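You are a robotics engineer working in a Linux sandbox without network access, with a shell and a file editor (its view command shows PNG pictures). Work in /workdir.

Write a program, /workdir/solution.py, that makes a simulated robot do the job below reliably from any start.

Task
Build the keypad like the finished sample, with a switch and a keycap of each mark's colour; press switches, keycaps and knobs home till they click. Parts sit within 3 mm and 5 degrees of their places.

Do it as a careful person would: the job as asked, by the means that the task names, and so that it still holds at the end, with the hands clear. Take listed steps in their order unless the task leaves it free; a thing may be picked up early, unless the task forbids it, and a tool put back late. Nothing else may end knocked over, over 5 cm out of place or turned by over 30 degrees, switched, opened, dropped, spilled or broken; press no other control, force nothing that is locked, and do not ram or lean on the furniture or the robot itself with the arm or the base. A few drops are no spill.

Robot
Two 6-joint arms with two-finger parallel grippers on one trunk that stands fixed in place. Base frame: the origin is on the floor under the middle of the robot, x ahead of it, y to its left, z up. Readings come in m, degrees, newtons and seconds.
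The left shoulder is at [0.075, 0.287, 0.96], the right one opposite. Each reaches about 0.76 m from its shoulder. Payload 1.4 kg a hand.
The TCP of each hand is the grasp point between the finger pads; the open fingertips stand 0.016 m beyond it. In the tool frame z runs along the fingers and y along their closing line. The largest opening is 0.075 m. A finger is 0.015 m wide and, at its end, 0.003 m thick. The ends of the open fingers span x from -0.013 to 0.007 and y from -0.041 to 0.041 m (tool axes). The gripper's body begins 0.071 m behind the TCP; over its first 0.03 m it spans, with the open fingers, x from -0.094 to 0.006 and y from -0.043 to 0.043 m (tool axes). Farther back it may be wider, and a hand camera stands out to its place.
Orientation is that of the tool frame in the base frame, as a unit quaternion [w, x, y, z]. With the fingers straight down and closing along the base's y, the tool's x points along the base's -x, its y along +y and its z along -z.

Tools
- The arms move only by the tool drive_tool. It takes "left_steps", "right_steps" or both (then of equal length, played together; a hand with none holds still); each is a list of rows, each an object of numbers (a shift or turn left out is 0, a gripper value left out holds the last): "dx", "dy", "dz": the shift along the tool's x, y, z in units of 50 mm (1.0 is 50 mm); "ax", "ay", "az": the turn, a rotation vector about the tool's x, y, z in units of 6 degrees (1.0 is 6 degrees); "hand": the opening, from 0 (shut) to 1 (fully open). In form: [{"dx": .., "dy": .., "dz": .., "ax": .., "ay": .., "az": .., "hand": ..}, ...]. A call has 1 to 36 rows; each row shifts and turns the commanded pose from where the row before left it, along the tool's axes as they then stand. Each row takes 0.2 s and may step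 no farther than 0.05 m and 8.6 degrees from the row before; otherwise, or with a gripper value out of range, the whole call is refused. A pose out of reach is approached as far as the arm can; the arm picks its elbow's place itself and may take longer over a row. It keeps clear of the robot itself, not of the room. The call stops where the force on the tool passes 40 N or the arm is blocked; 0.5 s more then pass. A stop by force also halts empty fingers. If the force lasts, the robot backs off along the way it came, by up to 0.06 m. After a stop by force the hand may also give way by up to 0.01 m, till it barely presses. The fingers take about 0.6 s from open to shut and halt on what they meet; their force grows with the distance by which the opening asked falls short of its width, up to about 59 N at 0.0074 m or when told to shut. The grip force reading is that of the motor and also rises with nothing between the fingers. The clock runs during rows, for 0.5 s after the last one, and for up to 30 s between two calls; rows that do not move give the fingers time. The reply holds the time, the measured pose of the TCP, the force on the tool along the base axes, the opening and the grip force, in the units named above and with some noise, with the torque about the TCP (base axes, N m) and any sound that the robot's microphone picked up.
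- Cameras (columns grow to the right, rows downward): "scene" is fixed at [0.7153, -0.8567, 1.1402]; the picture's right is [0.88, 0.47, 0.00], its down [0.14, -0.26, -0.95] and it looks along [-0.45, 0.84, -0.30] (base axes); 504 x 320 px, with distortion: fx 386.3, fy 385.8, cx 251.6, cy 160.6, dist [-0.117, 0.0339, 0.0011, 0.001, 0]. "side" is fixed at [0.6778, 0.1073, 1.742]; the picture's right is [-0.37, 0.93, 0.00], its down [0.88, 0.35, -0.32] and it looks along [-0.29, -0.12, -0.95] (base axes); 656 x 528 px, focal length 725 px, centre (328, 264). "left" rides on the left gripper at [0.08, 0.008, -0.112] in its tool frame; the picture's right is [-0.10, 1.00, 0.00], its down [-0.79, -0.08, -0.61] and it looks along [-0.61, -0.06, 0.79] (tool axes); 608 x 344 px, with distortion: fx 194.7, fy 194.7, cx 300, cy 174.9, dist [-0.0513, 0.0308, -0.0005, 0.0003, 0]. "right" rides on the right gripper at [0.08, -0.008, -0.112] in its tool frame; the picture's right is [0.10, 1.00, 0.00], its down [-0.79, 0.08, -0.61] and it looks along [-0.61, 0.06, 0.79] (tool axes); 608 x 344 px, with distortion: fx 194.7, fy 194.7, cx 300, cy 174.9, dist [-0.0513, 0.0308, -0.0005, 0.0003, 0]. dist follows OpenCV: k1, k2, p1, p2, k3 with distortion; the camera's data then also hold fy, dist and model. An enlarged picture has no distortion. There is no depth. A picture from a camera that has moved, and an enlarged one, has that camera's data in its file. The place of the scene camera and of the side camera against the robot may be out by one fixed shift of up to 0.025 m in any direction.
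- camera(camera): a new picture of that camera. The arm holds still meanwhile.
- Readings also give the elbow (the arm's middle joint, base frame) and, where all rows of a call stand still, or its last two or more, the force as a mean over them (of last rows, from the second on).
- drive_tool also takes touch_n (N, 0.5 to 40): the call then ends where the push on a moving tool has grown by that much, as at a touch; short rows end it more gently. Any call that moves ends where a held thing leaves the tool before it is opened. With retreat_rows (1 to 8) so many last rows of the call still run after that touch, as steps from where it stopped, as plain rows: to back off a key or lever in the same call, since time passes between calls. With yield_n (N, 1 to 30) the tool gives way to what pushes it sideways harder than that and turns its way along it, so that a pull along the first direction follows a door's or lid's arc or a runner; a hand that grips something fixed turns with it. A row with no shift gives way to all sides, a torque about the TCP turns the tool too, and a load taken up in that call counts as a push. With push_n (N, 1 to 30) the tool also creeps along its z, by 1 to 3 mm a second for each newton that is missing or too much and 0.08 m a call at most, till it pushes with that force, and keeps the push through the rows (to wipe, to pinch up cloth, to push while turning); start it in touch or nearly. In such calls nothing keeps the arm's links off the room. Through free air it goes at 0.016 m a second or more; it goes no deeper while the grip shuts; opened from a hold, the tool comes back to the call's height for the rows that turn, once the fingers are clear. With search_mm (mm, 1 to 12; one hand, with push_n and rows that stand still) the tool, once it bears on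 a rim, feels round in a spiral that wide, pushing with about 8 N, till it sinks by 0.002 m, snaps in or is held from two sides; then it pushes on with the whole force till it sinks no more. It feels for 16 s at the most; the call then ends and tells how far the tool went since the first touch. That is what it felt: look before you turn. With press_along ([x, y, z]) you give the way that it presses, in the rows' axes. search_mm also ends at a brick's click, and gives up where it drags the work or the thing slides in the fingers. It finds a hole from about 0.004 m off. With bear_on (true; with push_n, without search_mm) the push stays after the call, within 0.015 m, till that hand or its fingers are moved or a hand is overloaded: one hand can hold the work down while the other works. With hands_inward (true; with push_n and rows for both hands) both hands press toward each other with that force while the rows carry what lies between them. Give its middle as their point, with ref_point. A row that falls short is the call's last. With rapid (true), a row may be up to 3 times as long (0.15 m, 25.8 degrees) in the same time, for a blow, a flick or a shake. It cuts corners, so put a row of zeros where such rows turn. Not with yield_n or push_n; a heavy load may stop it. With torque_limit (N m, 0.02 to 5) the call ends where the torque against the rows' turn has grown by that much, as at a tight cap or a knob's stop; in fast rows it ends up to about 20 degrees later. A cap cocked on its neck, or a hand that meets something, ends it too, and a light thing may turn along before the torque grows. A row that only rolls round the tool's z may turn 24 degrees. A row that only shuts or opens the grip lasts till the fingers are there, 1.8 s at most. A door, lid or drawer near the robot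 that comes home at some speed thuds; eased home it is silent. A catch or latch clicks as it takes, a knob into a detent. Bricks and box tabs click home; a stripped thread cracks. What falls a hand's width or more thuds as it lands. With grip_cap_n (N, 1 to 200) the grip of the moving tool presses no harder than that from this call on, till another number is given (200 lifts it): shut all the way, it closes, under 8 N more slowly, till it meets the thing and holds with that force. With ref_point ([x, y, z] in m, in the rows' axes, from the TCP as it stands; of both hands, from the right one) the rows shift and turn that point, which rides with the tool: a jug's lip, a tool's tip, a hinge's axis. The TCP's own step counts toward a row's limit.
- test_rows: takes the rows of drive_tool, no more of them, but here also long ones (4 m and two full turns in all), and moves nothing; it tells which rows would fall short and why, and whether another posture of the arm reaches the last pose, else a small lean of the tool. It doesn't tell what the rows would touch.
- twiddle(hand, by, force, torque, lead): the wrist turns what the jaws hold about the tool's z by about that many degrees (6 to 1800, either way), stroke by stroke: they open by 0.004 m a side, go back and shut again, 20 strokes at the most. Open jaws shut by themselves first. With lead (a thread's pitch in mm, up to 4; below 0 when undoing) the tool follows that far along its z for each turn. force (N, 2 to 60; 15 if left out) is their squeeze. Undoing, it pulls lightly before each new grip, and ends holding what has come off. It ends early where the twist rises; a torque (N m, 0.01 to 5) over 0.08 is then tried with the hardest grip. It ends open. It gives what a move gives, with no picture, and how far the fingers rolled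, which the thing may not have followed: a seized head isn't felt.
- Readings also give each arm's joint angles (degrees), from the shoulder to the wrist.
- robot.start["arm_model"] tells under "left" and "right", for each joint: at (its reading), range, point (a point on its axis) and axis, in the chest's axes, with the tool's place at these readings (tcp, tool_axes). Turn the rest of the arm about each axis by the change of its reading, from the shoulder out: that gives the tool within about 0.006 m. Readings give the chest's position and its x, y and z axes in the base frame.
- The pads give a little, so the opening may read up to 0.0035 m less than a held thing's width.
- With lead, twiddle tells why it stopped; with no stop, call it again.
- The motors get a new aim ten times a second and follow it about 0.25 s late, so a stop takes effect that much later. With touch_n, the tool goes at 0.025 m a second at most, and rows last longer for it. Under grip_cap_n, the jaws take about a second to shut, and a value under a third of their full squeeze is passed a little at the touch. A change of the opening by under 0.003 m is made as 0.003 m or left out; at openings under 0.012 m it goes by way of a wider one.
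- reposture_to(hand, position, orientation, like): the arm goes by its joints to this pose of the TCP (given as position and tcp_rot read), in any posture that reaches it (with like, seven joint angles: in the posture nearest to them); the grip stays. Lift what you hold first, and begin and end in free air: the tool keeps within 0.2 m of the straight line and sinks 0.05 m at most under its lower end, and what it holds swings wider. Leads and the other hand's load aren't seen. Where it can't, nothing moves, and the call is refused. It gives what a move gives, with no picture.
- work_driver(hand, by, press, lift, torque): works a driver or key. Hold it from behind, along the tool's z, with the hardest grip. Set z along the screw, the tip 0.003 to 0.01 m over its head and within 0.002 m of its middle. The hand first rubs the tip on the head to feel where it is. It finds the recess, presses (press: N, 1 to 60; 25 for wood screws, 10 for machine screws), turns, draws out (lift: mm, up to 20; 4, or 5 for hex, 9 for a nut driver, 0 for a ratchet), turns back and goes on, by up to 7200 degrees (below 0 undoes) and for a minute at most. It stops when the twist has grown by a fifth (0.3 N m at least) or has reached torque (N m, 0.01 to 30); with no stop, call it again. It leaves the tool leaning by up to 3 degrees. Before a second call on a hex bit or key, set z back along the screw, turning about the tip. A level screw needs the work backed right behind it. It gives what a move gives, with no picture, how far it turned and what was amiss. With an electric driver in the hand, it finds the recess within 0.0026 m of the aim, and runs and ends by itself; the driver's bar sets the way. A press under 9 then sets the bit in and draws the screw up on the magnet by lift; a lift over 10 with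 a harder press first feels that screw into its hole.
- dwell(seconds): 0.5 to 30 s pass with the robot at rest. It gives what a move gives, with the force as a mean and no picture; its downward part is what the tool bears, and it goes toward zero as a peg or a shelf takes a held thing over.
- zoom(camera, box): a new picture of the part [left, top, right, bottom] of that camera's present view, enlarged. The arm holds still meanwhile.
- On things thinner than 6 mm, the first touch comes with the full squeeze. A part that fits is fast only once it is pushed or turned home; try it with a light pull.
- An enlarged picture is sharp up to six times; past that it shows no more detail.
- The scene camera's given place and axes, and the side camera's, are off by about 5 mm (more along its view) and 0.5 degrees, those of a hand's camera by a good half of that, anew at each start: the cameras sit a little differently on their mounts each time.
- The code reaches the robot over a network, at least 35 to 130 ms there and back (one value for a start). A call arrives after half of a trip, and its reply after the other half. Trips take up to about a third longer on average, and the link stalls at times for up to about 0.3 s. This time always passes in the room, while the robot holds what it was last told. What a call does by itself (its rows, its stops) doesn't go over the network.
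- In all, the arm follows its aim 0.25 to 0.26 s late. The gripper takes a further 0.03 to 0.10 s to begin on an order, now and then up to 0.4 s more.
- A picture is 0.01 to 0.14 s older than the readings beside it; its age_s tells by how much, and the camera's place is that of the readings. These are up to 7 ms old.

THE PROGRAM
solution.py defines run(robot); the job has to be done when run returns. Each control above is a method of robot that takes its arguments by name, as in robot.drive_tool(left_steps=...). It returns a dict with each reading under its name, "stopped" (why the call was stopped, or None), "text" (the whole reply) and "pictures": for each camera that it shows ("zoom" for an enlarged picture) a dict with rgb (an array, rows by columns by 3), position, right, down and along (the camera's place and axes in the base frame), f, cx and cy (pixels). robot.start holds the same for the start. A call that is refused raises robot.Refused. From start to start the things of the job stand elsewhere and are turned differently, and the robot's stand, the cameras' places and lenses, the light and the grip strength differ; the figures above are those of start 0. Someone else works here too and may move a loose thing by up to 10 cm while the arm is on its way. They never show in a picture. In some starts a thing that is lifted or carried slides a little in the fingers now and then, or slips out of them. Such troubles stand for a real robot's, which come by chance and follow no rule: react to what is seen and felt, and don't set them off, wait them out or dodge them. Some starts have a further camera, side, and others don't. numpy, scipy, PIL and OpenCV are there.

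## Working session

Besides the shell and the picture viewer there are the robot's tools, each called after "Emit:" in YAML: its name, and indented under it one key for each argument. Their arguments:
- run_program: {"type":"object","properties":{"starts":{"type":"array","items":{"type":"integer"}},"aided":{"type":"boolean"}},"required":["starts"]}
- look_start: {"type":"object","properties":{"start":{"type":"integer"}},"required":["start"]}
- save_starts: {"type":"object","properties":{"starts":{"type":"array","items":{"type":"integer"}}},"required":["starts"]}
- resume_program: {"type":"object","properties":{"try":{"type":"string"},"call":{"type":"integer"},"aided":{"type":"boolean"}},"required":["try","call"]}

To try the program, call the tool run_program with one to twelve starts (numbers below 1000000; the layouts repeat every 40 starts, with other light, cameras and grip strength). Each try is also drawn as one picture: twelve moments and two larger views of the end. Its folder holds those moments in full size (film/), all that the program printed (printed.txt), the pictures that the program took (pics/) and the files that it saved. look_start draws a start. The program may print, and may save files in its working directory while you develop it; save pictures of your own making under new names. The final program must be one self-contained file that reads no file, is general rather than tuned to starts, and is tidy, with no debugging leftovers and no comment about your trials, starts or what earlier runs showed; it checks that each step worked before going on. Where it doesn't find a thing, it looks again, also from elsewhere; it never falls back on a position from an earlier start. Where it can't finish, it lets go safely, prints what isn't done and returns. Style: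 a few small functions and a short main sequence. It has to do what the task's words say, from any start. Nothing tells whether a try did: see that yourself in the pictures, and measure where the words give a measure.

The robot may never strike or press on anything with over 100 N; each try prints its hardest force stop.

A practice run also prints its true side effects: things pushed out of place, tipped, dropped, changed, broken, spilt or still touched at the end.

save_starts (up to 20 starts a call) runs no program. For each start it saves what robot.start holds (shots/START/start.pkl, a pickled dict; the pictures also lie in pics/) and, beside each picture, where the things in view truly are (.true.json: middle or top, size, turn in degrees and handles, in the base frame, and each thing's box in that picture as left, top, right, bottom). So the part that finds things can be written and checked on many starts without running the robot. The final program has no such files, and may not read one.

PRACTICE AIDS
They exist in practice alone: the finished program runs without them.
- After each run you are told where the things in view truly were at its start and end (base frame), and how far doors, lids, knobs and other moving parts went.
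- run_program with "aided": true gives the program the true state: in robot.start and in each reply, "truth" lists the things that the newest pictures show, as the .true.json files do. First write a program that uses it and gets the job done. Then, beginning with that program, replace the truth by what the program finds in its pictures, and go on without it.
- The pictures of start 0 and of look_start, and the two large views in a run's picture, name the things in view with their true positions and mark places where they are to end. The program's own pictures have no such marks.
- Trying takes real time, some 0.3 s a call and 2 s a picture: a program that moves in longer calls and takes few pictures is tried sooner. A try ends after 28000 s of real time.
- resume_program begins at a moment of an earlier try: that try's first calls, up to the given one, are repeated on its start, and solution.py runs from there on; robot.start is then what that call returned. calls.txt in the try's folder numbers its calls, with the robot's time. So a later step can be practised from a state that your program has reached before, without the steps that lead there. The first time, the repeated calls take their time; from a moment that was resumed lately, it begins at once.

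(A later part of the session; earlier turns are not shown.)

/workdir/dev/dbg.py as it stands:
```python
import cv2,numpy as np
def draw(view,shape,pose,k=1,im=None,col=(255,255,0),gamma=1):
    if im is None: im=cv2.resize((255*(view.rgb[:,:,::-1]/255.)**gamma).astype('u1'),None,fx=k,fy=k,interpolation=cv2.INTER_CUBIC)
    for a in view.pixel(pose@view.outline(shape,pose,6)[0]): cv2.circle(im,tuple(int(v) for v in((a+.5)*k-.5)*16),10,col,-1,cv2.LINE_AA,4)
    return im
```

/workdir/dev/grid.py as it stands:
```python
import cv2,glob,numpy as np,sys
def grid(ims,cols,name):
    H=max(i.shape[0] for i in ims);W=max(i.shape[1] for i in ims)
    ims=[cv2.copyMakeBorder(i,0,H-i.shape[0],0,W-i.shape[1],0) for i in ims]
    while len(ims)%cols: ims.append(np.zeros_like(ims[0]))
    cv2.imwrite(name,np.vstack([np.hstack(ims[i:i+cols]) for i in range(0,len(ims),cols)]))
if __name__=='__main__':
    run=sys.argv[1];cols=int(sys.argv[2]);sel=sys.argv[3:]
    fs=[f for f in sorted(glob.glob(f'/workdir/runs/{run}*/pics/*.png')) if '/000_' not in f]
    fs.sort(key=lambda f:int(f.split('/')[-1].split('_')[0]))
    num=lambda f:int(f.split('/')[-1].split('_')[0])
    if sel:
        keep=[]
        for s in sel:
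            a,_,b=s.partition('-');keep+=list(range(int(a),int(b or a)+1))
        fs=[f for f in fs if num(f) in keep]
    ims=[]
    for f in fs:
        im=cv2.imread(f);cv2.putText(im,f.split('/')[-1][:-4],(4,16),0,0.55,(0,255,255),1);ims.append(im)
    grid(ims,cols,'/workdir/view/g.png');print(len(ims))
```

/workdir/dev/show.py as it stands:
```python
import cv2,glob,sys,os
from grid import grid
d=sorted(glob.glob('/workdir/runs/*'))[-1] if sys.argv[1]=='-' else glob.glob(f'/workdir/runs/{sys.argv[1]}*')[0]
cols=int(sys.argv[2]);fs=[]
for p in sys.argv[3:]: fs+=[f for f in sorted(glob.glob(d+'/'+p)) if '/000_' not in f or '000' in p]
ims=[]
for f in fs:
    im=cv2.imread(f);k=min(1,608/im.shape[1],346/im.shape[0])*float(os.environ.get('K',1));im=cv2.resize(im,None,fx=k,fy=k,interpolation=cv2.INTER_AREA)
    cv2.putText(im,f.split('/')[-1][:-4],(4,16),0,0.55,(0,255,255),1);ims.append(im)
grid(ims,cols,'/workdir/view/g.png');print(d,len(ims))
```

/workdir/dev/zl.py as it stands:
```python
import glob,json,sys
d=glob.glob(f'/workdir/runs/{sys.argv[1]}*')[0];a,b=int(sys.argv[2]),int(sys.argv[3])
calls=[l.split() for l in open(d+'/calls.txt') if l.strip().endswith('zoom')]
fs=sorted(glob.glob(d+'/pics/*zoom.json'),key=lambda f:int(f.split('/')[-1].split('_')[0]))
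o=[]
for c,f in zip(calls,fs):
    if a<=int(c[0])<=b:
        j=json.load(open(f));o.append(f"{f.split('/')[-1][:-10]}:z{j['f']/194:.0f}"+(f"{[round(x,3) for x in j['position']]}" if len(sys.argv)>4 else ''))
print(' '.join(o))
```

```bash
cd /workdir; cat dev/src/d_arm.py; ls runs/053_start11020 | head -20; grep -n "" runs/053_start11020/log.txt | awk -F: '$1>0' | wc -l
```

```text
# ---------------------------------------------------------------- the arms

BASES = {"left": np.array([0.06, 0.3, 0.96]), "right": np.array([0.06, -0.3, 0.96])}
STIFFNESS = np.array([80, 80, 80, 10, 10, 10.0])
TIP = np.array([6.3, 0, 15.7]) * MM
FULL_OPENING = 0.075
USUAL_LAG = np.array([0, 0, -3 * MM, 0, 0, 0])
LAG_RANGE = np.r_[[8 * MM] * 3, [5 * DEG] * 3]
CLEAR = TABLE + 0.065


def tool(heading, tilt):
    """The hand's axes with the fingers down, then swung by tilt towards the heading."""
    return rot(heading * UP) @ rot([0, -tilt, 0]) @ np.diag([-1.0, 1, -1])


def wrist_for(side, pose):
    """The wrist's place from the shoulder, and the angle by which the arm is swung to the left."""
    wrist = pose @ [-0.044, 0, -0.1662] - BASES[side]
    return wrist, np.arctan2(wrist[1], wrist[0])


def joints_for(side, pose):
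    wrist, swing = wrist_for(side, pose)
    R = rot(-swing * UP) @ pose.R
    yaw, pitch = np.arcsin(np.clip(R[1, 2], -1, 1)), np.arctan2(-R[2, 2], R[0, 2])
    across = (rot([0, pitch, 0]) @ rot(yaw * UP)).T @ R[:, 1]
    out, up = np.hypot(*wrist[:2]) - 0.02 - 0.074 * np.cos(pitch), wrist[2] + 0.074 * np.sin(pitch)
    upper, fore, span = 0.264, np.hypot(0.245, 0.06), np.hypot(out, up)
    shoulder = np.pi / 2 - np.arctan2(up, out) - corner_angle(upper, span, fore)
    elbow = np.pi - corner_angle(upper, fore, span) + np.arctan2(0.06, 0.245)
    roll = np.arctan2(across[2], across[1])
    return np.array([swing, shoulder, elbow, pitch - shoulder - elbow + np.pi / 2, yaw, roll])


def corner_angle(a, b, opposite):
    return np.arccos(np.clip((a * a + b * b - opposite * opposite) / (2 * a * b), -1, 1))


def pose_for(side, q):
    pose = Pose(BASES[side])
    for turn, link in (([0, 0, q[0]], [0.02, 0, 0]), ([0, q[1], 0], [0, 0, 0.264]),
                       ([0, q[2] - np.pi / 2, 0], [0.245, 0, 0.06]), ([0, q[3], 0], [0.074, 0, 0]),
                       ([0, 0, q[4]], [0, 0, 0]), ([q[5], 0, 0], [0.1662, 0, -0.044])):
        pose = pose @ Pose(R=rot(turn)) @ Pose(link)
    return pose @ Pose(R=rot([0, np.pi / 2, 0]))


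class Arm:
    """One arm. aim is the commanded pose, tcp the one that is read, hand the best guess at the true one."""

    def __init__(self, robot, side):
        self.robot, self.side = robot, side
        self.skew, self.skews = np.zeros(3), []
        self.lag, self.shortfalls, self.balked = USUAL_LAG, 0, []
        self.holding, self.held, self.clicks, self.parked = None, None, 0, False
        self.read(robot.start)
        self.aim = self.tcp
        self.lens = picture = robot.start["pictures"][side]
        axes = Rotation.from_matrix(np.array([picture["right"], picture["down"], picture["along"]]).T)
        self.mount = self.tcp.inv @ Pose(picture["position"], axes.as_matrix())

    def read(self, reply):
        w, x, y, z = reply[self.side + "_tcp_rot"]
        self.tcp = Pose(reply[self.side + "_position"], Rotation.from_quat([x, y, z, w]).as_matrix())
        self.opening, self.joints = reply[self.side + "_width"], list(reply[self.side + "_joint angles"])
        heard = str(reply.get("heard"))
        self.clicks += heard.count("snap") + heard.count("click") - heard.count("pop")

    def swing(self, pose):
        return rot(wrist_for(self.side, pose)[1] * UP)

    def hand_at(self, tcp):
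        """The hand's true pose for one that is read. The joints' errors tilt it by a skew that swings with the arm."""
        return Pose(tcp.p, rot(self.swing(tcp) @ self.skew) @ tcp.R)

    def tcp_for(self, hand):
        return Pose(hand.p, rot(self.swing(hand) @ -self.skew) @ hand.R)

    @property
    def hand(self):
        return self.hand_at(self.tcp)

    def send(self, rows):
        reply = self.robot.drive_tool(**{self.side + "_steps": rows})
        self.read(reply)
        self.parked = False
        self.shortfalls += "out of reach" in reply["text"]
        if reply["stopped"]:
            self.aim = self.tcp
        return not reply["stopped"]

    def drive(self, path, rest=1, opening=None):
        """Leads the aim through the poses. False if the arm was stopped on the way."""
        rows = []
        for pose in path:
            for goal in glide(self.aim, pose, 0.045, 0.14):
                row, self.aim = self.aim.inv @ goal, goal
                values = np.r_[row.p / 0.05, rotvec(row.R) / (6 * DEG)].tolist()
                rows.append(dict(zip(("dx", "dy", "dz", "ax", "ay", "az"), values)))
        rows += [{"dx": 0.0} for _ in range(rest)]
        if opening is not None:
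            rows[0]["hand"] = min(1.0, opening / FULL_OPENING)
        finished = all(self.send(rows[k:k + 36]) for k in range(0, len(rows), 36))
        if self.holding and self.opening < 0.4 * self.holding.kind.width:
            self.holding = None
            raise Setback("it slipped out of the fingers")
        return finished

    def grip(self, opening):
        self.send([{"hand": min(1.0, opening / FULL_OPENING)}])

    def lift(self, height, pace=0.012):
        return self.drive(glide(self.aim, self.aim.raised(height), pace, 1))

    def settle(self):
        """Goes down in short steps until the hand no longer follows."""
        for _ in range(5):
            height = self.tcp.p[2]
            if not self.lift(-0.007) or height - self.tcp.p[2] < 0.003:
                return

    def bottom(self, tcp):
        """The height of the lowest point of the fingers and of what they hold."""
        points = np.vstack([TIP, self.held @ self.holding.kind.points]) if self.holding else TIP[None]
        return (self.hand_at(tcp) @ points)[:, 2].min()

    def rise(self, level=CLEAR):
        if self.bottom(self.tcp) < level - 0.008:
            self.lift(level + 4 * MM - self.bottom(self.aim))

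    def travel(self, hand, opening=None):
        """Rises clear of the things on the table, then swings the joints to a pose in free air."""
        goal = self.tcp_for(hand)
        for _ in range(4):
            self.rise(min(CLEAR, self.bottom(goal)) if apart(goal, self.tcp) < 0.03 else CLEAR)
            start, end = joints_for(self.side, self.aim), joints_for(self.side, goal)
            n = int(max(np.abs(end - start).max() / 0.09, norm(goal.p - self.aim.p) / 0.03)) + 1
            floors = np.linspace(self.bottom(self.aim), self.bottom(goal), n + 1)[1:]
            path = [pose_for(self.side, q) for q in np.linspace(start, end, n + 1)[1:]]
            path = [pose.raised(max(0, z - self.bottom(pose))) for pose, z in zip(path, floors)]
            if self.drive(path, 2, opening) and self.on_aim():
                return
        self.balked.append(hand)
        raise Setback("the arm does not get there")

    def on_aim(self):
        """Whether the hand is where it was sent. If not, the aim is set anew to where it is."""
        if not self.shortfalls and norm(self.aim.p - self.tcp.p) < 0.02 and turn_between(self.aim, self.tcp) < 7 * DEG:
            return True
        self.aim, self.lag, self.shortfalls = self.tcp, USUAL_LAG, 0
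        x, y, z, w = Rotation.from_matrix(self.tcp.R).as_quat().tolist()
        with suppress(self.robot.Refused):
            self.read(self.robot.reposture_to(hand=self.side, position=self.tcp.p.tolist(), orientation=[w, x, y, z],
                                              like=self.joints))
        return False

    def approach(self, hand):
        """Comes down on a pose, always by the same loop, so that the joints lag by the same amount."""
        goal = self.tcp_for(hand)
        end = Pose(goal.p + self.lag[:3], rot(self.lag[3:]) @ goal.R)
        sideways = self.swing(end)[:, 1]
        loop = ((10, 26), (10, 26), (4, 25), (0, 22), (0, 17), (0, 12), (0, 8), (0, 4), (0, 0))
        out = [self.aim.raised(h) for h in (0.012, 0.024)] if self.aim.p[2] < end.p[2] + 0.02 else []
        if not self.drive(out + [end.moved((side * sideways + up * UP) * MM) for side, up in loop]):
            raise Setback("the arm is blocked")
        if self.shortfalls > 1 or self.shortfalls and norm(self.aim.p - self.tcp.p) > 0.018:
            raise Setback("it is out of reach this way")

    def learn(self, gain, touching=False):
        """Takes note of how far the last approach ended from its aim."""
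        lag = np.r_[self.aim.p - self.tcp.p, rotvec(self.aim.R @ self.tcp.R.T)]
        lag = self.lag + gain * (lag - self.lag) * ([1, 1, 0, 0, 0, 0] if touching else 1)
        self.lag = np.clip(lag, USUAL_LAG - LAG_RANGE, USUAL_LAG + LAG_RANGE)

    def yielding(self, force):
        """How far the joints give when the fingertips bear on something with a force."""
        q = joints_for(self.side, self.tcp)
        here = pose_for(self.side, q) @ TIP
        levers = np.array([pose_for(self.side, q + step) @ TIP - here for step in np.eye(6) * 1e-6]) / 1e-6
        return levers @ force / STIFFNESS

    def press(self, newtons, rub=0.0):
        """Presses straight down on what the hand touches, circling by rub, and lets off again."""
        start, q, give = self.aim, joints_for(self.side, self.aim), self.yielding(-newtons * UP)
        give *= min(1.0, 0.14 / norm(pose_for(self.side, q + give).p - self.tcp.p))
        ramp = [pose_for(self.side, q + give * k) for k in (0.15, 0.3, 0.45, 0.6, 0.75, 0.9, 1)]
        circle = [ramp[-1].moved(rot(k * UP)[:, 0] * rub) for k in range(13 if rub else 2)]
        if not self.drive(ramp + circle + ramp[::-2] + [start], rest=0):
            self.aim = self.tcp

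    def look(self, point, zoom):
        camera = self.hand @ self.mount
        whole = View(self.lens, camera)
        half = whole.size / zoom / 2
        middle = np.clip(whole.pixel(point), half, whole.size - half)
        reply = self.robot.zoom(camera=self.side, box=np.r_[middle - half, middle + half].tolist())
        if self.side + "_position" in reply:
            self.read(reply)
        return View(reply["pictures"]["zoom"], self.hand @ self.mount, placed(fingers(self.opening), self.hand))

    def level(self, pose):
        """Learns the skew from a thing that lies level and is seen at a pose. Returns how that moves what was seen."""
        before, skew = self.hand, self.skew + np.cross(pose.R[:, 2], UP) @ self.swing(self.tcp)
        if norm(skew) < 10 * DEG:
            self.skews.append(skew)
            self.skew = np.median(self.skews[-5:], axis=0)
        return self.hand @ before.inv

    def picture_fingers(self):
        """Pictures of the fingers at three openings, each with their shape, in the hand's frame."""
        shots = []
        for opening in (0.05, 0.035, 0.02):
            self.grip(opening)
            view = self.look(self.hand @ [0, 0, 0.008], 6)
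            view.pose, view.screens = self.mount, []
            shots.append((view, fingers(self.opening, [FINGER_END])))
        return shots

    def place_camera(self, shots):
        """Corrects the camera's place on the hand by where it sees the fingers."""
        guesses = [Pose(self.mount.p * k) for k in np.linspace(-0.08, 0.08, 33)]
        k, slide = best_slide([sum(view.match(shape, guess, 60)[0] for view, shape in shots) for guess in guesses])
        guess = guesses[k].moved(self.mount.R[:, :2] @ slide / shots[0][0].scale(guesses[k].p))
        offsets = [view.refine(shape, guess, MM, 0.05 * DEG, (3, 2))[0].p for view, shape in shots]
        self.mount = self.mount.moved(-np.median(offsets, axis=0))


calls.txt
film
film.png
log.txt
pics
printed.txt
solution.py
st
v001_scan.jpg
v002_scan.jpg
v003_scan.jpg
v004_scan.jpg
v005_scan.jpg
v006_scan.jpg
v007_scan.jpg
v008_scan.jpg
v009_take.jpg
v010_take.jpg
v011_take.jpg
v012_take.jpg
747
```

```bash
cd /workdir; python3 dev/zl.py 053_start11020 683 760 2>/dev/null | cut -c1-200 | head -120
```

```text
743:z4 746:z2 749:z2 751:z2 753:z2 755:z2 759:z2 761:z2 763:z2 765:z2 771:z2 773:z2 776:z6 778:z6 782:z2 784:z4 787:z4 789:z4 791:z4 793:z4 795:z4 797:z4 799:z4 801:z4 803:z4 805:z4 807:z4 809:z4 811:
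```

```bash
cd /workdir/dev; K=0.75 python3 show.py 053_start11020 3 'v234*' 'v235*' 'v236*' 'v237*' 'v238*' 'v242*'
```

```text
/workdir/runs/053_start11020 6
```

View /workdir/view/g.png

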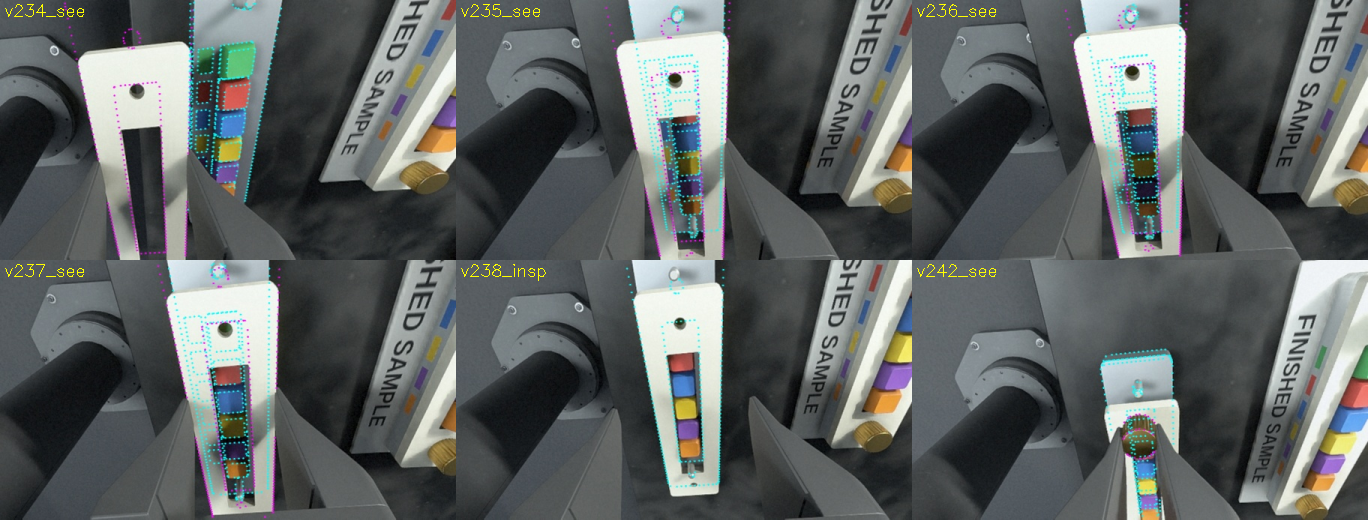

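```bash
cd /workdir; grep -n "v22[5-9]\|v23[0-9]\|v24[0-9]" runs/053_start11020/log.txt | head -5; awk '/v226/{f=1} f{print; n++} n>75{exit}' runs/053_start11020/log.txt | cut -c1-220
```

```text
376:   see v225  case q0.56 lean 0.3 agree 3 held q0.87/0.87/0.86/0.65/0.64/0.61 d[0.4 0.1 0.6] rel <[-2.7  1.1 18.3] [0.2 0.7 0.2]> rim 4.2
377:   see v226  case q0.59 lean 0.5 agree 2 held q0.83/0.89/0.88/0.66/0.67/0.60 d[0.4 0.  0.6] rel <[-0.4 -1.4  8.1] [-0.1  0.1 -0. ]> rim 4.2
378:   see v227  case q0.61 lean 0.5 agree 2 held q0.89/0.87/0.87/0.68/0.68/0.64 d[0.6 0.  0.5] rel <[0.  0.1 1.4] [-0.1  0.1 -0.1]> rim 4.2
381:   see v228  case q0.52 lean 0.4 agree 3
382:  inspect v229 True q0.94
   see v226  case q0.59 lean 0.5 agree 2 held q0.83/0.89/0.88/0.66/0.67/0.60 d[0.4 0.  0.6] rel <[-0.4 -1.4  8.1] [-0.1  0.1 -0. ]> rim 4.2
   see v227  case q0.61 lean 0.5 agree 2 held q0.89/0.87/0.87/0.68/0.68/0.64 d[0.6 0.  0.5] rel <[0.  0.1 1.4] [-0.1  0.1 -0.1]> rim 4.2
  heard snap
   press 9
   see v228  case q0.52 lean 0.4 agree 3
  inspect v229 True q0.94
#### step 12 call 685
== white bezel t=1258.2 real 734
  plan w48 white bezel left cost 0.0  tilt 0 from <[452.7  21.3 755.5] [  2.   -8.2 -91.7]> q0.57 to <[ 0.  0. 14.] [0. 0. 0.]> 
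   take v230 q0.81 tip [-18.6   0.6  19.6] lean 0.9
   take v231 q0.74 tip [-18.8   0.4   5.6] lean 0.6
   take v232 q0.74 tip [-16.    0.7   3.8] lean 0.7
   take v233 q0.70 tip [-19.2   1.1   2.1] lean 0.9
  gripped 46.9 lag [ -1.4   3.7 -10.5]
   see v234 W case q0.75 lean 0.0 agree 5 held q0.62/0.76 d[ 0.2 -0.  -0. ] rel <[  4.3 -59.2  48.5] [ 0.3 -0.4 -0.9]> rim 19.4
   see v235  case q0.28 lean 0.0 agree 5 held q0.62/0.55/0.52/0.40/0.34/0.28 d[ 0.2  0.  -0. ] rel <[ 1.9 -2.6 29. ] [-0.7 -0.   0.2]> rim 19.4
   see v236  case q0.23 lean 0.0 agree 4 held q0.66/0.47/0.48/0.28/0.36/0.25 d[-0. -0. -0.] rel <[-0.1 -1.4 21.2] [-0.3  0.1  0.1]> rim 19.4
   see v237  case q0.32 lean 0.0 agree 5 held q0.64/0.48/0.49/0.33/0.35/0.25 d[ 0.2 -0.  -0. ] rel <[ 1.8  1.1 15.7] [-0.3  0.3  0.1]> rim 19.4
   press 4
  inspect v238 True q0.76
#### step 13 call 712
== brass knob t=1303.4 real 757
  scan v239 2 []
  plan w20 brass knob left cost 0.0  tilt 0 from <[390.   -9.2 752.7] [ -1.3  -0.9 -90. ]> q0.76 to <[-76.   0.  22.] [0. 0. 0.]> 
   take v240 q0.65 tip [-5.2  1.3 29.1] lean 1.0
   take v241 q0.62 tip [-4.3 -1.6  5.2] lean 1.0
  gripped 18.4 lag [  0.3   5.9 -10.9]
   see v242 W case q0.57 lean 0.0 agree 3 held q0.96/0.58 d[0.7 0.  0.4] rel <[ 8.9  0.  42.8] [-0.7 -0.1 -0.2]> rim 11.4
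   see v243  case q0.12 lean 0.0 agree 0 held q0.92/0.49/0.50/0.35/0.20/0.23 d[ 0.8 -0.1  0.4] rel <[-1.4 -0.2 22. ] [-0.4 -0.1  0.4]> rim 11.4
   see v244  case q0.08 lean 0.0 agree 0 held q0.91/0.48/0.47/0.34/0.21/0.25 d[ 0.8 -0.1  0.4] rel <[-0.6 -0.1 18.4] [ 0.   0.1 -0.2]> rim 11.4
   see v245  case q0.12 lean 0.0 agree 0 held q0.83/0.48/0.48/0.31/0.21/0.23 d[ 0.8 -0.   0.4] rel <[-3.8  3.  13.1] [0.5 1.2 0.4]> rim 11.4
   see v246  case q0.12 lean 0.0 agree 0 held q0.86/0.47/0.46/0.33/0.22/0.24 d[ 0.8 -0.1  0.4] rel <[-4.7 -0.3 14.3] [0.3 1.3 0.4]> rim 11.4
   see v247  case q0.11 lean 0.0 agree 0 held q0.88/0.46/0.45/0.32/0.20/0.22 d[ 0.8 -0.   0.6] rel <[-2.5  0.4 14. ] [0.5 1.  0.2]> rim 11.4
   see v248  case q0.12 lean 0.0 agree 0 held q0.84/0.46/0.46/0.34/0.22/0.24 d[ 0.7 -0.   0.7] rel <[-1.8 -0.1 13.1] [ 0.3  1.2 -0. ]> rim 11.4
   see v249  case q0.12 lean 0.0 agree 0 held q0.90/0.45/0.45/0.32/0.21/0.21 d[ 0.8 -0.   0.7] rel <[-1.5  1.  12.1] [0.6 1.1 0.2]> rim 11.4
   see v250  case q0.10 lean 0.0 agree 0 held q0.72/0.46/0.46/0.32/0.20/0.23 d[0.8 0.  0.6] rel <[-1.6 -0.2 12.7] [1.1 2.  0.3]> rim 11.4
   see v251  case q0.13 lean 0.1 agree 0 held q0.82/0.48/0.47/0.33/0.21/0.24 d[ 0.8 -0.   0.6] rel <[-2.5  0.2 15.1] [0.1 1.1 0.2]> rim 11.4
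   see v252  case q0.13 lean 0.1 agree 0 held q0.72/0.48/0.47/0.33/0.22/0.23 d[ 0.8 -0.   0.6] rel <[-2.6  0.3 15.3] [ 0.9  2.1 -0. ]> rim 11.4
   see v253  case q0.11 lean 0.1 agree 0 held q0.83/0.45/0.47/0.33/0.22/0.24 d[ 0.8 -0.   0.7] rel <[-1.8 -0.2 13.2] [0.3 1.4 0.4]> rim 11.4
   see v254  case q0.11 lean 0.1 agree 0 held q0.78/0.48/0.49/0.33/0.21/0.24 d[ 0.8 -0.   0.6] rel <[-1.5 -0.2 12.7] [0.8 3.  0.3]> rim 11.4
   press 3.5
   see v255  case q0.13 lean 0.1 agree 0 held q0.78/0.47/0.47/0.33/0.23/0.23 d[ 0.8 -0.   0.6] rel <[-1.6 -0.1 13. ] [0.8 3.2 0.5]> rim 11.4
   see v256  case q0.12 lean 0.1 agree 0 held q0.78/0.48/0.47/0.30/0.21/0.20 d[ 0.9 -0.   0.5] rel <[-1.6  1.  12. ] [0.3 1.2 0. ]> rim 11.4
   see v257  case q0.10 lean 0.1 agree 0 held q0.75/0.48/0.48/0.33/0.20/0.23 d[ 0.9 -0.   0.6] rel <[-1.6 -0.3 12.4] [0.7 2.2 0.4]> rim 11.4
!! brass knob: it does not go in
== brass knob t=1391.2 real 830
  scan v258 2 [(('knob', 'brass'), False, <[ 561.7 -253.1  754.9] [ 0.8  0.8 -0.1]>, 0.68), (('knob', 'brass'), False, <[386.9 -15.7 753.5] [-1.6  0.9  0. ]>, np.float64(0.74))]
  plan w20 brass knob left cost 0.0  tilt 0 from <[386.9 -15.7 753.5] [ -1.9  -0.5 -90. ]> q0.74 to <[-76.   0.  22.] [ 0.  0. 30.]> 
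   take v259 q0.66 tip [-0.4 -1.3 26. ] lean 0.9
   take v260 q0.63 tip [-2.3 -1.6  4.3] lean 1.1
   take v261 q0.61 tip [-5.1 -0.4  5.1] lean 1.1
  gripped 18.4 lag [  0.7   4.2 -10.7]
   see v262 W case q0.81 lean 0.0 agree 0 held q0.98/0.68 d[ 0.   0.  -0.2] rel <[ 3.8 -6.4 44.3] [-0.3  0.2 -0.9]> rim 11.4
   see v263  case q0.30 lean 0.0 agree 0 held q0.97/0.47/0.46/0.39/0.35/0.33 d[ 0.1 -0.  -0.3] rel <[-0.9  1.9 24. ] [0.2 0.3 0.1]> rim 11.4
   see v264  case q0.25 lean 0.0 agree 0 held q0.97/0.48/0.49/0.38/0.33/0.31 d[ 0.1 -0.  -0.3] rel <[-0.5  1.  22.3] [0.5 0.4 0.3]> rim 11.4
   see v265  case q0.30 lean 0.0 agree 0 held q0.95/0.51/0.52/0.42/0.37/0.34 d[ 0.1  0.  -0.3] rel <[-5.9  4.  19.3] [0.8 1.2 0.6]> rim 11.4
   see v266  case q0.24 lean 0.0 agree 0 held q0.95/0.41/0.42/0.34/0.28/0.29 d[ 0.1 -0.  -0.3] rel <[-4.7  3.7 18.4] [1.  1.5 0.2]> rim 11.4
   see v267  case q0.22 lean 0.0 agree 0 held q0.92/0.48/0.48/0.38/0.28/0.31 d[ 0.1 -0.  -0.3] rel <[-3.2  2.  18.4] [1.1 1.  0.1]> rim 11.4
   see v268  case q0.20 lean 0.1 agree 0 held q0.89/0.41/0.45/0.35/0.24/0.29 d[ 0.1 -0.  -0.3] rel <[-2.5  1.3 17.4] [0.9 1.6 0.3]> rim 11.4
   see v269  case q0.19 lean 0.1 agree 0 held q0.91/0.42/0.45/0.32/0.28/0.27 d[ 0.1 -0.  -0.2] rel <[-2.5  1.5 17.4] [1.1 1.6 0. ]> rim 11.4
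   see v270  case q0.18 lean 0.1 agree 0 held q0.91/0.36/0.35/0.29/0.22/0.23 d[ 0.1 -0.  -0.2] rel <[-2.   1.5 16.3] [ 1.3  1.7 -0.1]> rim 11.4
   see v271  case q0.17 lean 0.1 agree 0 held q0.93/0.32/0.34/0.32/0.20/0.14 d[ 0.1 -0.  -0.2] rel <[-1.8  0.7 16.4] [1.5 2.2 0.1]> rim 11.4
   see v272  case q0.20 lean 0.1 agree 0 held q0.92/0.35/0.36/0.28/0.21/0.22 d[ 0.1 -0.  -0.2] rel <[-1.9  1.4 16. ] [1.5 1.5 0. ]> rim 11.4
   see v273  case q0.17 lean 0.1 agree 0 held q0.92/0.38/0.38/0.31/0.23/0.18 d[ 0.1 -0.  -0.2] rel <[-1.2  1.2 14.9] [1.3 2.1 0.1]> rim 11.4
   see v274  case q0.20 lean 0.1 agree 0 held q0.89/0.39/0.39/0.34/0.25/0.21 d[ 0.2  0.  -0.3] rel <[-0.3  0.3 15.6] [1.4 2.  0.1]> rim 11.4
   press 3.5
   see v275  case q0.21 lean 0.1 agree 0 held q0.94/0.42/0.42/0.37/0.28/0.23 d[ 0.1 -0.1 -0.1] rel <[-1.3  1.8 14.8] [1.7 2.3 0.2]> rim 11.4
   see v276  case q0.20 lean 0.1 agree 0 held q0.92/0.35/0.37/0.27/0.22/0.25 d[ 0.2  0.  -0.3] rel <[-2.   1.4 16.2] [ 1.7  1.4 -0.1]> rim 11.4
   see v277  case q0.24 lean 0.1 agree 0 held q0.88/0.38/0.40/0.31/0.29/0.18 d[ 0.1 -0.  -0.2] rel <[ 0.3  1.2 22.5] [ 1.4  2.3 -0.4]> rim 11.4
   press 3.5
   see v278 W case q0.72 lean 0.0 agree 0 held q0.92/0.65 d[-0.  -0.1 -0.1] rel <[-2.2  1.5 16.7] [2.1 2.8 1.8]> rim 11.4
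   see v279  case q0.53 lean 0.0 agree 0 held q0.92/0.65/0.62/0.43/0.66/0.43/0.72 d[-0.  -0.1 -0.1] rel <[-2.2  1.5 16.7] [2.1 2.8 1.8]> rim 11.4
!! brass knob: it does not go in
== brass knob t=1488.0 real 913
  scan v280 2 [(('knob', 'brass'), False, <[ 561.7 -253.1  754.9] [ 0.8  0.8 -0.1]>, 0.68), (('knob', 'brass'), False, <[384.8 -21.2 752.8] [-1.3  0.4  0. ]>, np.float64(0.75))]
  plan w20 brass knob left cost 0.0  tilt 0 from <[384.8 -21.2 752.8] [ -1.4  -0.7 -90. ]> q0.75 to <[-76.   0.  22.] [ 0.  0. 60.]> 
```

```bash
cd /workdir/dev; cat /workdir/runs/053_start11020/calls.txt | sed -n '684,712p' | cut -c1-150; ls /workdir/runs/053_start11020/pics | grep -E "^(68|69|70)" ; K=0.75 python3 show.py 053_start11020 3 'pics/68[6-9]_*png' 'v230*' 'v231*' 'v232*' 'v233*'
```

```text
684 1258.2 s drive_tool
685 1258.3 s zoom
686 1261.7 s drive_tool
687 1261.8 s zoom
688 1263.6 s drive_tool
689 1266.2 s drive_tool
690 1266.4 s zoom
691 1269.4 s drive_tool
692 1269.5 s zoom
693 1272.6 s drive_tool
694 1272.7 s zoom
695 1275.8 s drive_tool
696 1275.9 s zoom
697 1277.5 s drive_tool
698 1279.7 s drive_tool
699 1282.9 s drive_tool
700 1283.0 s zoom
701 1286.6 s drive_tool
702 1286.8 s zoom
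703 1290.2 s drive_tool
704 1290.3 s zoom
705 1293.8 s drive_tool
706 1293.9 s zoom
707 1296.1 s drive_tool
708 1299.6 s drive_tool
709 1300.4 s drive_tool
710 1302.4 s drive_tool
711 1303.4 s drive_tool
712 1303.5 s zoom
680_zoom.json
680_zoom.png
683_zoom.json
683_zoom.png
685_zoom.json
685_zoom.png
696_zoom.json
696_zoom.png
699_zoom.json
699_zoom.png
701_zoom.json
701_zoom.png
705_zoom.json
705_zoom.png
707_zoom.json
707_zoom.png
/workdir/runs/053_start11020 4
```

```bash
cd /workdir; cat dev/wrap.py
```

```text
"""Debug wrapper: logs and overlays around prog.py."""
import sys,time,pickle,os,traceback; sys.path.insert(0,'/workdir/dev')
import numpy as np,cv2,prog as P
from dbg import draw
np.set_printoptions(precision=1,suppress=True,linewidth=170)
P.Pose.__repr__=lambda s:f'<{(s.p*1000).round(1)} {np.degrees(P.rotvec(s.R)).round(1)}>'
LOG=[None];N=[0];T0=time.time();STAT={}
def log(*a): print(*a,file=LOG[0],flush=True)
def hook(obj,name,after=None,before=None):
    f=getattr(obj,name)
    def g(*a,**k):
        if before: before(*a,**k)
        r=f(*a,**k)
        if after: after(r,*a,**k)
        return r
    setattr(obj,name,g)
def save(view,tag,*pairs):
    im=None
    for (sh,p),c in zip(pairs,((255,255,0),(255,0,255),(0,255,0))*9): im=draw(view,sh,p,im=im,col=c,gamma=.75)
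    if im is None: im=view.rgb[:,:,::-1]
    N[0]+=1;cv2.imwrite(f'v{N[0]:03d}_{tag}.jpg',im);return f'v{N[0]:03d}'
last={}
def a_refine(r,view,shape,*a,**k):
    if not hasattr(view,'fits'): view.fits=[]
    view.fits.append((shape,r[0],r[1]));last['view']=view
hook(P.View,'refine',a_refine)
def a_look(v,arm,*a):
    u=last.get('look')
    if u is not None and last.get('taking') and hasattr(u,'fits'): tk(u,last['hand'])
    last['look']=v;last['hand']=arm.hand
def tk(u,hand):
    sh,p,q=u.fits[-1];log('   take',save(u,'take',(sh,p)),f'q{q:.2f} tip',(p.inv@hand@P.TIP)*1000,f'lean {p.lean/P.DEG:.1f}')
hook(P.Arm,'look',a_look)
def b_take(bench,g):
    last['taking']=True;last['look']=None;R=g.hand.R
    log(f'  plan w{g.width*1000:.0f} {g.part.colour} {g.part.kind.name} {g.arm.side} cost {g.cost:.1f} {'TOPPLED'+str(P.TOPPLED.index(g.part.kind)) if g.part.kind.toppled else ''} tilt {np.degrees(np.arccos(-R[2,2])):.0f} from {g.pose} q{g.part.quality:.2f} to {g.target}',"STOP-OVER" if g.stop else '')
    if g.stop: STAT['relay']=STAT.get('relay',0)+1
def a_take(r,bench,g):
    last['taking']=False;tk(last['look'],last['hand']);log(f'  gripped {g.arm.opening*1000:.1f} lag',g.arm.lag[:3]*1000)
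hook(P,'take',a_take,b_take)
def a_send(ok,arm,rows):
    STAT['calls']=STAT.get('calls',0)+1
hook(P.Arm,'send',a_send)
def a_read(r,arm,reply):
    if reply.get('stopped'): log('  STOP',reply['stopped']);STAT['stops']=STAT.get('stops',0)+1
    for l in reply.get('text','').split('\n'):
        if 'out of reach' in l: log('  SHORT',l[:6],l[55:220]);STAT['short']=STAT.get('short',0)+1
    if reply.get('heard'): log('  heard',reply['heard'])
    last['t']=reply.get('time_s',last.get('t'));last['reply']=reply
hook(P.Arm,'read',a_read)
def a_scan(r,bench,view,sought=None):
    if bench.handled in bench.upset and sought: pickle.dump((view.rgb,view.f,view.centre,view.pose,view.screens,bench.handled),open(f'v{N[0]+1:03d}.pkl','wb'))
    log('  scan',save(view,'scan',*[(p.kind.shape,p.pose) for p in bench.loose][:27]),len(bench.loose),[(p.label,p.kind.toppled and P.TOPPLED.index(p.kind),p.pose,round(p.quality,2)) for p in bench.loose if p.label in bench.upset and p.label==bench.handled])
hook(P.Bench,'scan_parts',a_scan)
def a_survey(r,bench):
    log('case',bench.case,bench.sureness,'sample',bench.sample,bench.colours[:6])
    for p in bench.loose: log('  ',p.colour,p.kind.name,p.pose,f'{p.quality:.2f}')
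    for a in bench.arms.values(): log(a.side,'skew',np.degrees(a.skews).round(1).tolist(),'mount',a.mount)
hook(P,'survey',a_survey)
def a_site(r,bench): log('site',r,'case',bench.case,f"t={last.get('t')}")
hook(P,'work_site',a_site)
def b_onaim(arm): last['aim']=arm.aim,arm.tcp
def a_onaim(r,arm):
    if not r: log('  OFF AIM',arm.side,last['aim'],arm.tcp,[l for l in last['reply']['text'].split('\n') if not l.startswith(('left','right','chest'))]);STAT['offaim']=STAT.get('offaim',0)+1
hook(P.Arm,'on_aim',a_onaim,b_onaim)
def b_held(arm,view,*a): last['g']=arm.gripped
def a_held(r,arm,view,*a):
    if arm.gripped is not last['g']: log('   SLID',last['g'].inv@arm.gripped)
    if arm.holding.kind.case:
        sc=view.screens;view.screens=sc[:2];log('   carried',save(view,'held',(arm.holding.kind.shape,arm.hand@arm.held)),[round(f[2],2) for f in view.fits],arm.hand@arm.held);view.screens=sc
hook(P,'see_held',a_held,b_held)
def b_insert(bench,arm,target): last['target']=target;last['pecks']=0
hook(P,'insert',None,b_insert)
def a_see(view,bench,arm,point,wide=False):
    pairs=[(bench.keypad,bench.case)];o=f'case q{max(f[2] for f in view.fits[-5 if wide else -1:]):.2f} lean {bench.case.lean/P.DEG:.1f} agree {bench.agreement(view,bench.case)}'
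    if arm.holding and 'target' in last:
        pairs.append((arm.holding.kind.shape,arm.hand@arm.held));e=(bench.case@last['target']).inv@arm.hand@arm.held
        o+=f" held q{'/'.join(f'{f[2]:.2f}' for f in view.fits[:-6 if wide else -1])} d{(arm.gripped.inv@arm.held).p*1000} rel {e} rim {arm.holding.kind.rim*1000:.1f}"
    sc=view.screens;view.screens=sc[:4];log('   see',save(view,'see',*pairs),'W' if wide else '',o);view.screens=sc
hook(P,'see_case',a_see)
hook(P.Arm,'press',lambda r,arm,n,rub=0:log(f'   press {n}'))
def a_insp(r,bench,arm,kind,target):
    v=last['view'];b=max(v.fits[-4:],key=lambda f:f[2]);log('  inspect',save(v,'insp',b[:2]),r,f'q{b[2]:.2f}')
hook(P,'in_place',a_insp)
def b_poke(*a): log('  POKE');STAT['poke']=STAT.get('poke',0)+1
hook(P,'poke',None,b_poke)
def b_fit(bench,kind,seat,colour): last['taking']=False;log(f"== {colour} {kind.name} t={last.get('t')} real {time.time()-T0:.0f}")
hook(P,'set_in',None,b_fit)
DROP=None
RNG=np.random.default_rng(5);dropped={}
def arm_drop(bench,arm,target):
    p=arm.holding;key=p.label+(round(float(target.p[0]),3),)
    if DROP and DROP(p) and key not in dropped: dropped[key]=1;last['drop']=arm
hook(P,'insert',None,arm_drop)
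def b_send(arm,rows):
    if last.get('drop') is arm and len(rows)>=5 and arm.bottom(arm.tcp)>P.TABLE+.04:
        last['drop']=None;k=int(RNG.integers(0,len(rows)-4));rows[k]['hand']=(arm.opening+.012)/.075;rows[k+3]['hand']=0.0
        rows+=[{'dx':0.0}]*min(3,36-len(rows));log(f'  DROP injected row {k}/{len(rows)} from',arm.tcp,'to',arm.aim)
hook(P.Arm,'send',None,b_send)
ONLY=None
RESUME=None
class Counted:
    def __init__(s,r): s.r=r;s.n=0;s.start=r.start;s.Refused=r.Refused
    def __getattr__(s,k):
        f=getattr(s.r,k)
        def g(**a): s.n+=1;return f(**a)
        return g
def snapshot(bench,k):
    import copy
    r=bench.robot;b=copy.copy(bench);b.robot=None;b.arms={s:copy.copy(a) for s,a in bench.arms.items()}
    for a in b.arms.values(): a.robot=None;a.lens={**a.lens,'rgb':np.zeros(a.lens['rgb'].shape,'u1')}
    class Pk(pickle.Pickler):
        def persistent_id(s,o): return (P.TOPPLED.index(o) if o.toppled else o.name) if isinstance(o,P.Kind) and not o.case else None
    os.makedirs('st',exist_ok=True);Pk(open(f'st/{r.n}.pkl','wb')).dump((b,k));log(f'#### step {k} call {r.n}')
def restore(robot,f):
    class U(pickle.Unpickler):
        def persistent_load(s,n): return P.TOPPLED[n] if isinstance(n,int) else getattr(P,n.upper())
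    b,k=U(open(f,'rb')).load();b.robot=robot
    b.__dict__.setdefault("barred",[])
    for a in b.arms.values(): a.robot=robot
    return b,k
def run(robot):
    robot=Counted(robot);b0=P.build;first=[0]
    def build(bench,kind,seat,colour):
        k=[s is seat for _,s in P.SEATS].index(True)
        if k<first[0]: return True
        RESUME or snapshot(bench,k);return b0(bench,kind,seat,colour)
    P.build=build
    if RESUME:
        bench,first[0]=restore(robot,RESUME);robot.n=int(RESUME.split('/')[-1][:-4])
        P.Bench=lambda robot:bench;P.survey=lambda bench:None
    if ONLY is not None:
        b=P.build;P.build=lambda bench,kind,seat,colour:b(bench,kind,seat,colour) if ONLY(kind,colour) else True;P.supported=lambda *a:True
    LOG[0]=open('log.txt','w');P.print=lambda *a:(log('!!',*a),last.__setitem__('taking',False),STAT.setdefault('setbacks',[]).append(a[0]))
    try: P.run(robot)
    except Exception: log(traceback.format_exc());raise
    from collections import Counter
    STAT['setbacks']=dict(Counter(STAT.get('setbacks',[])));print(STAT,f'real {time.time()-T0:.0f}');log('END',STAT)
```

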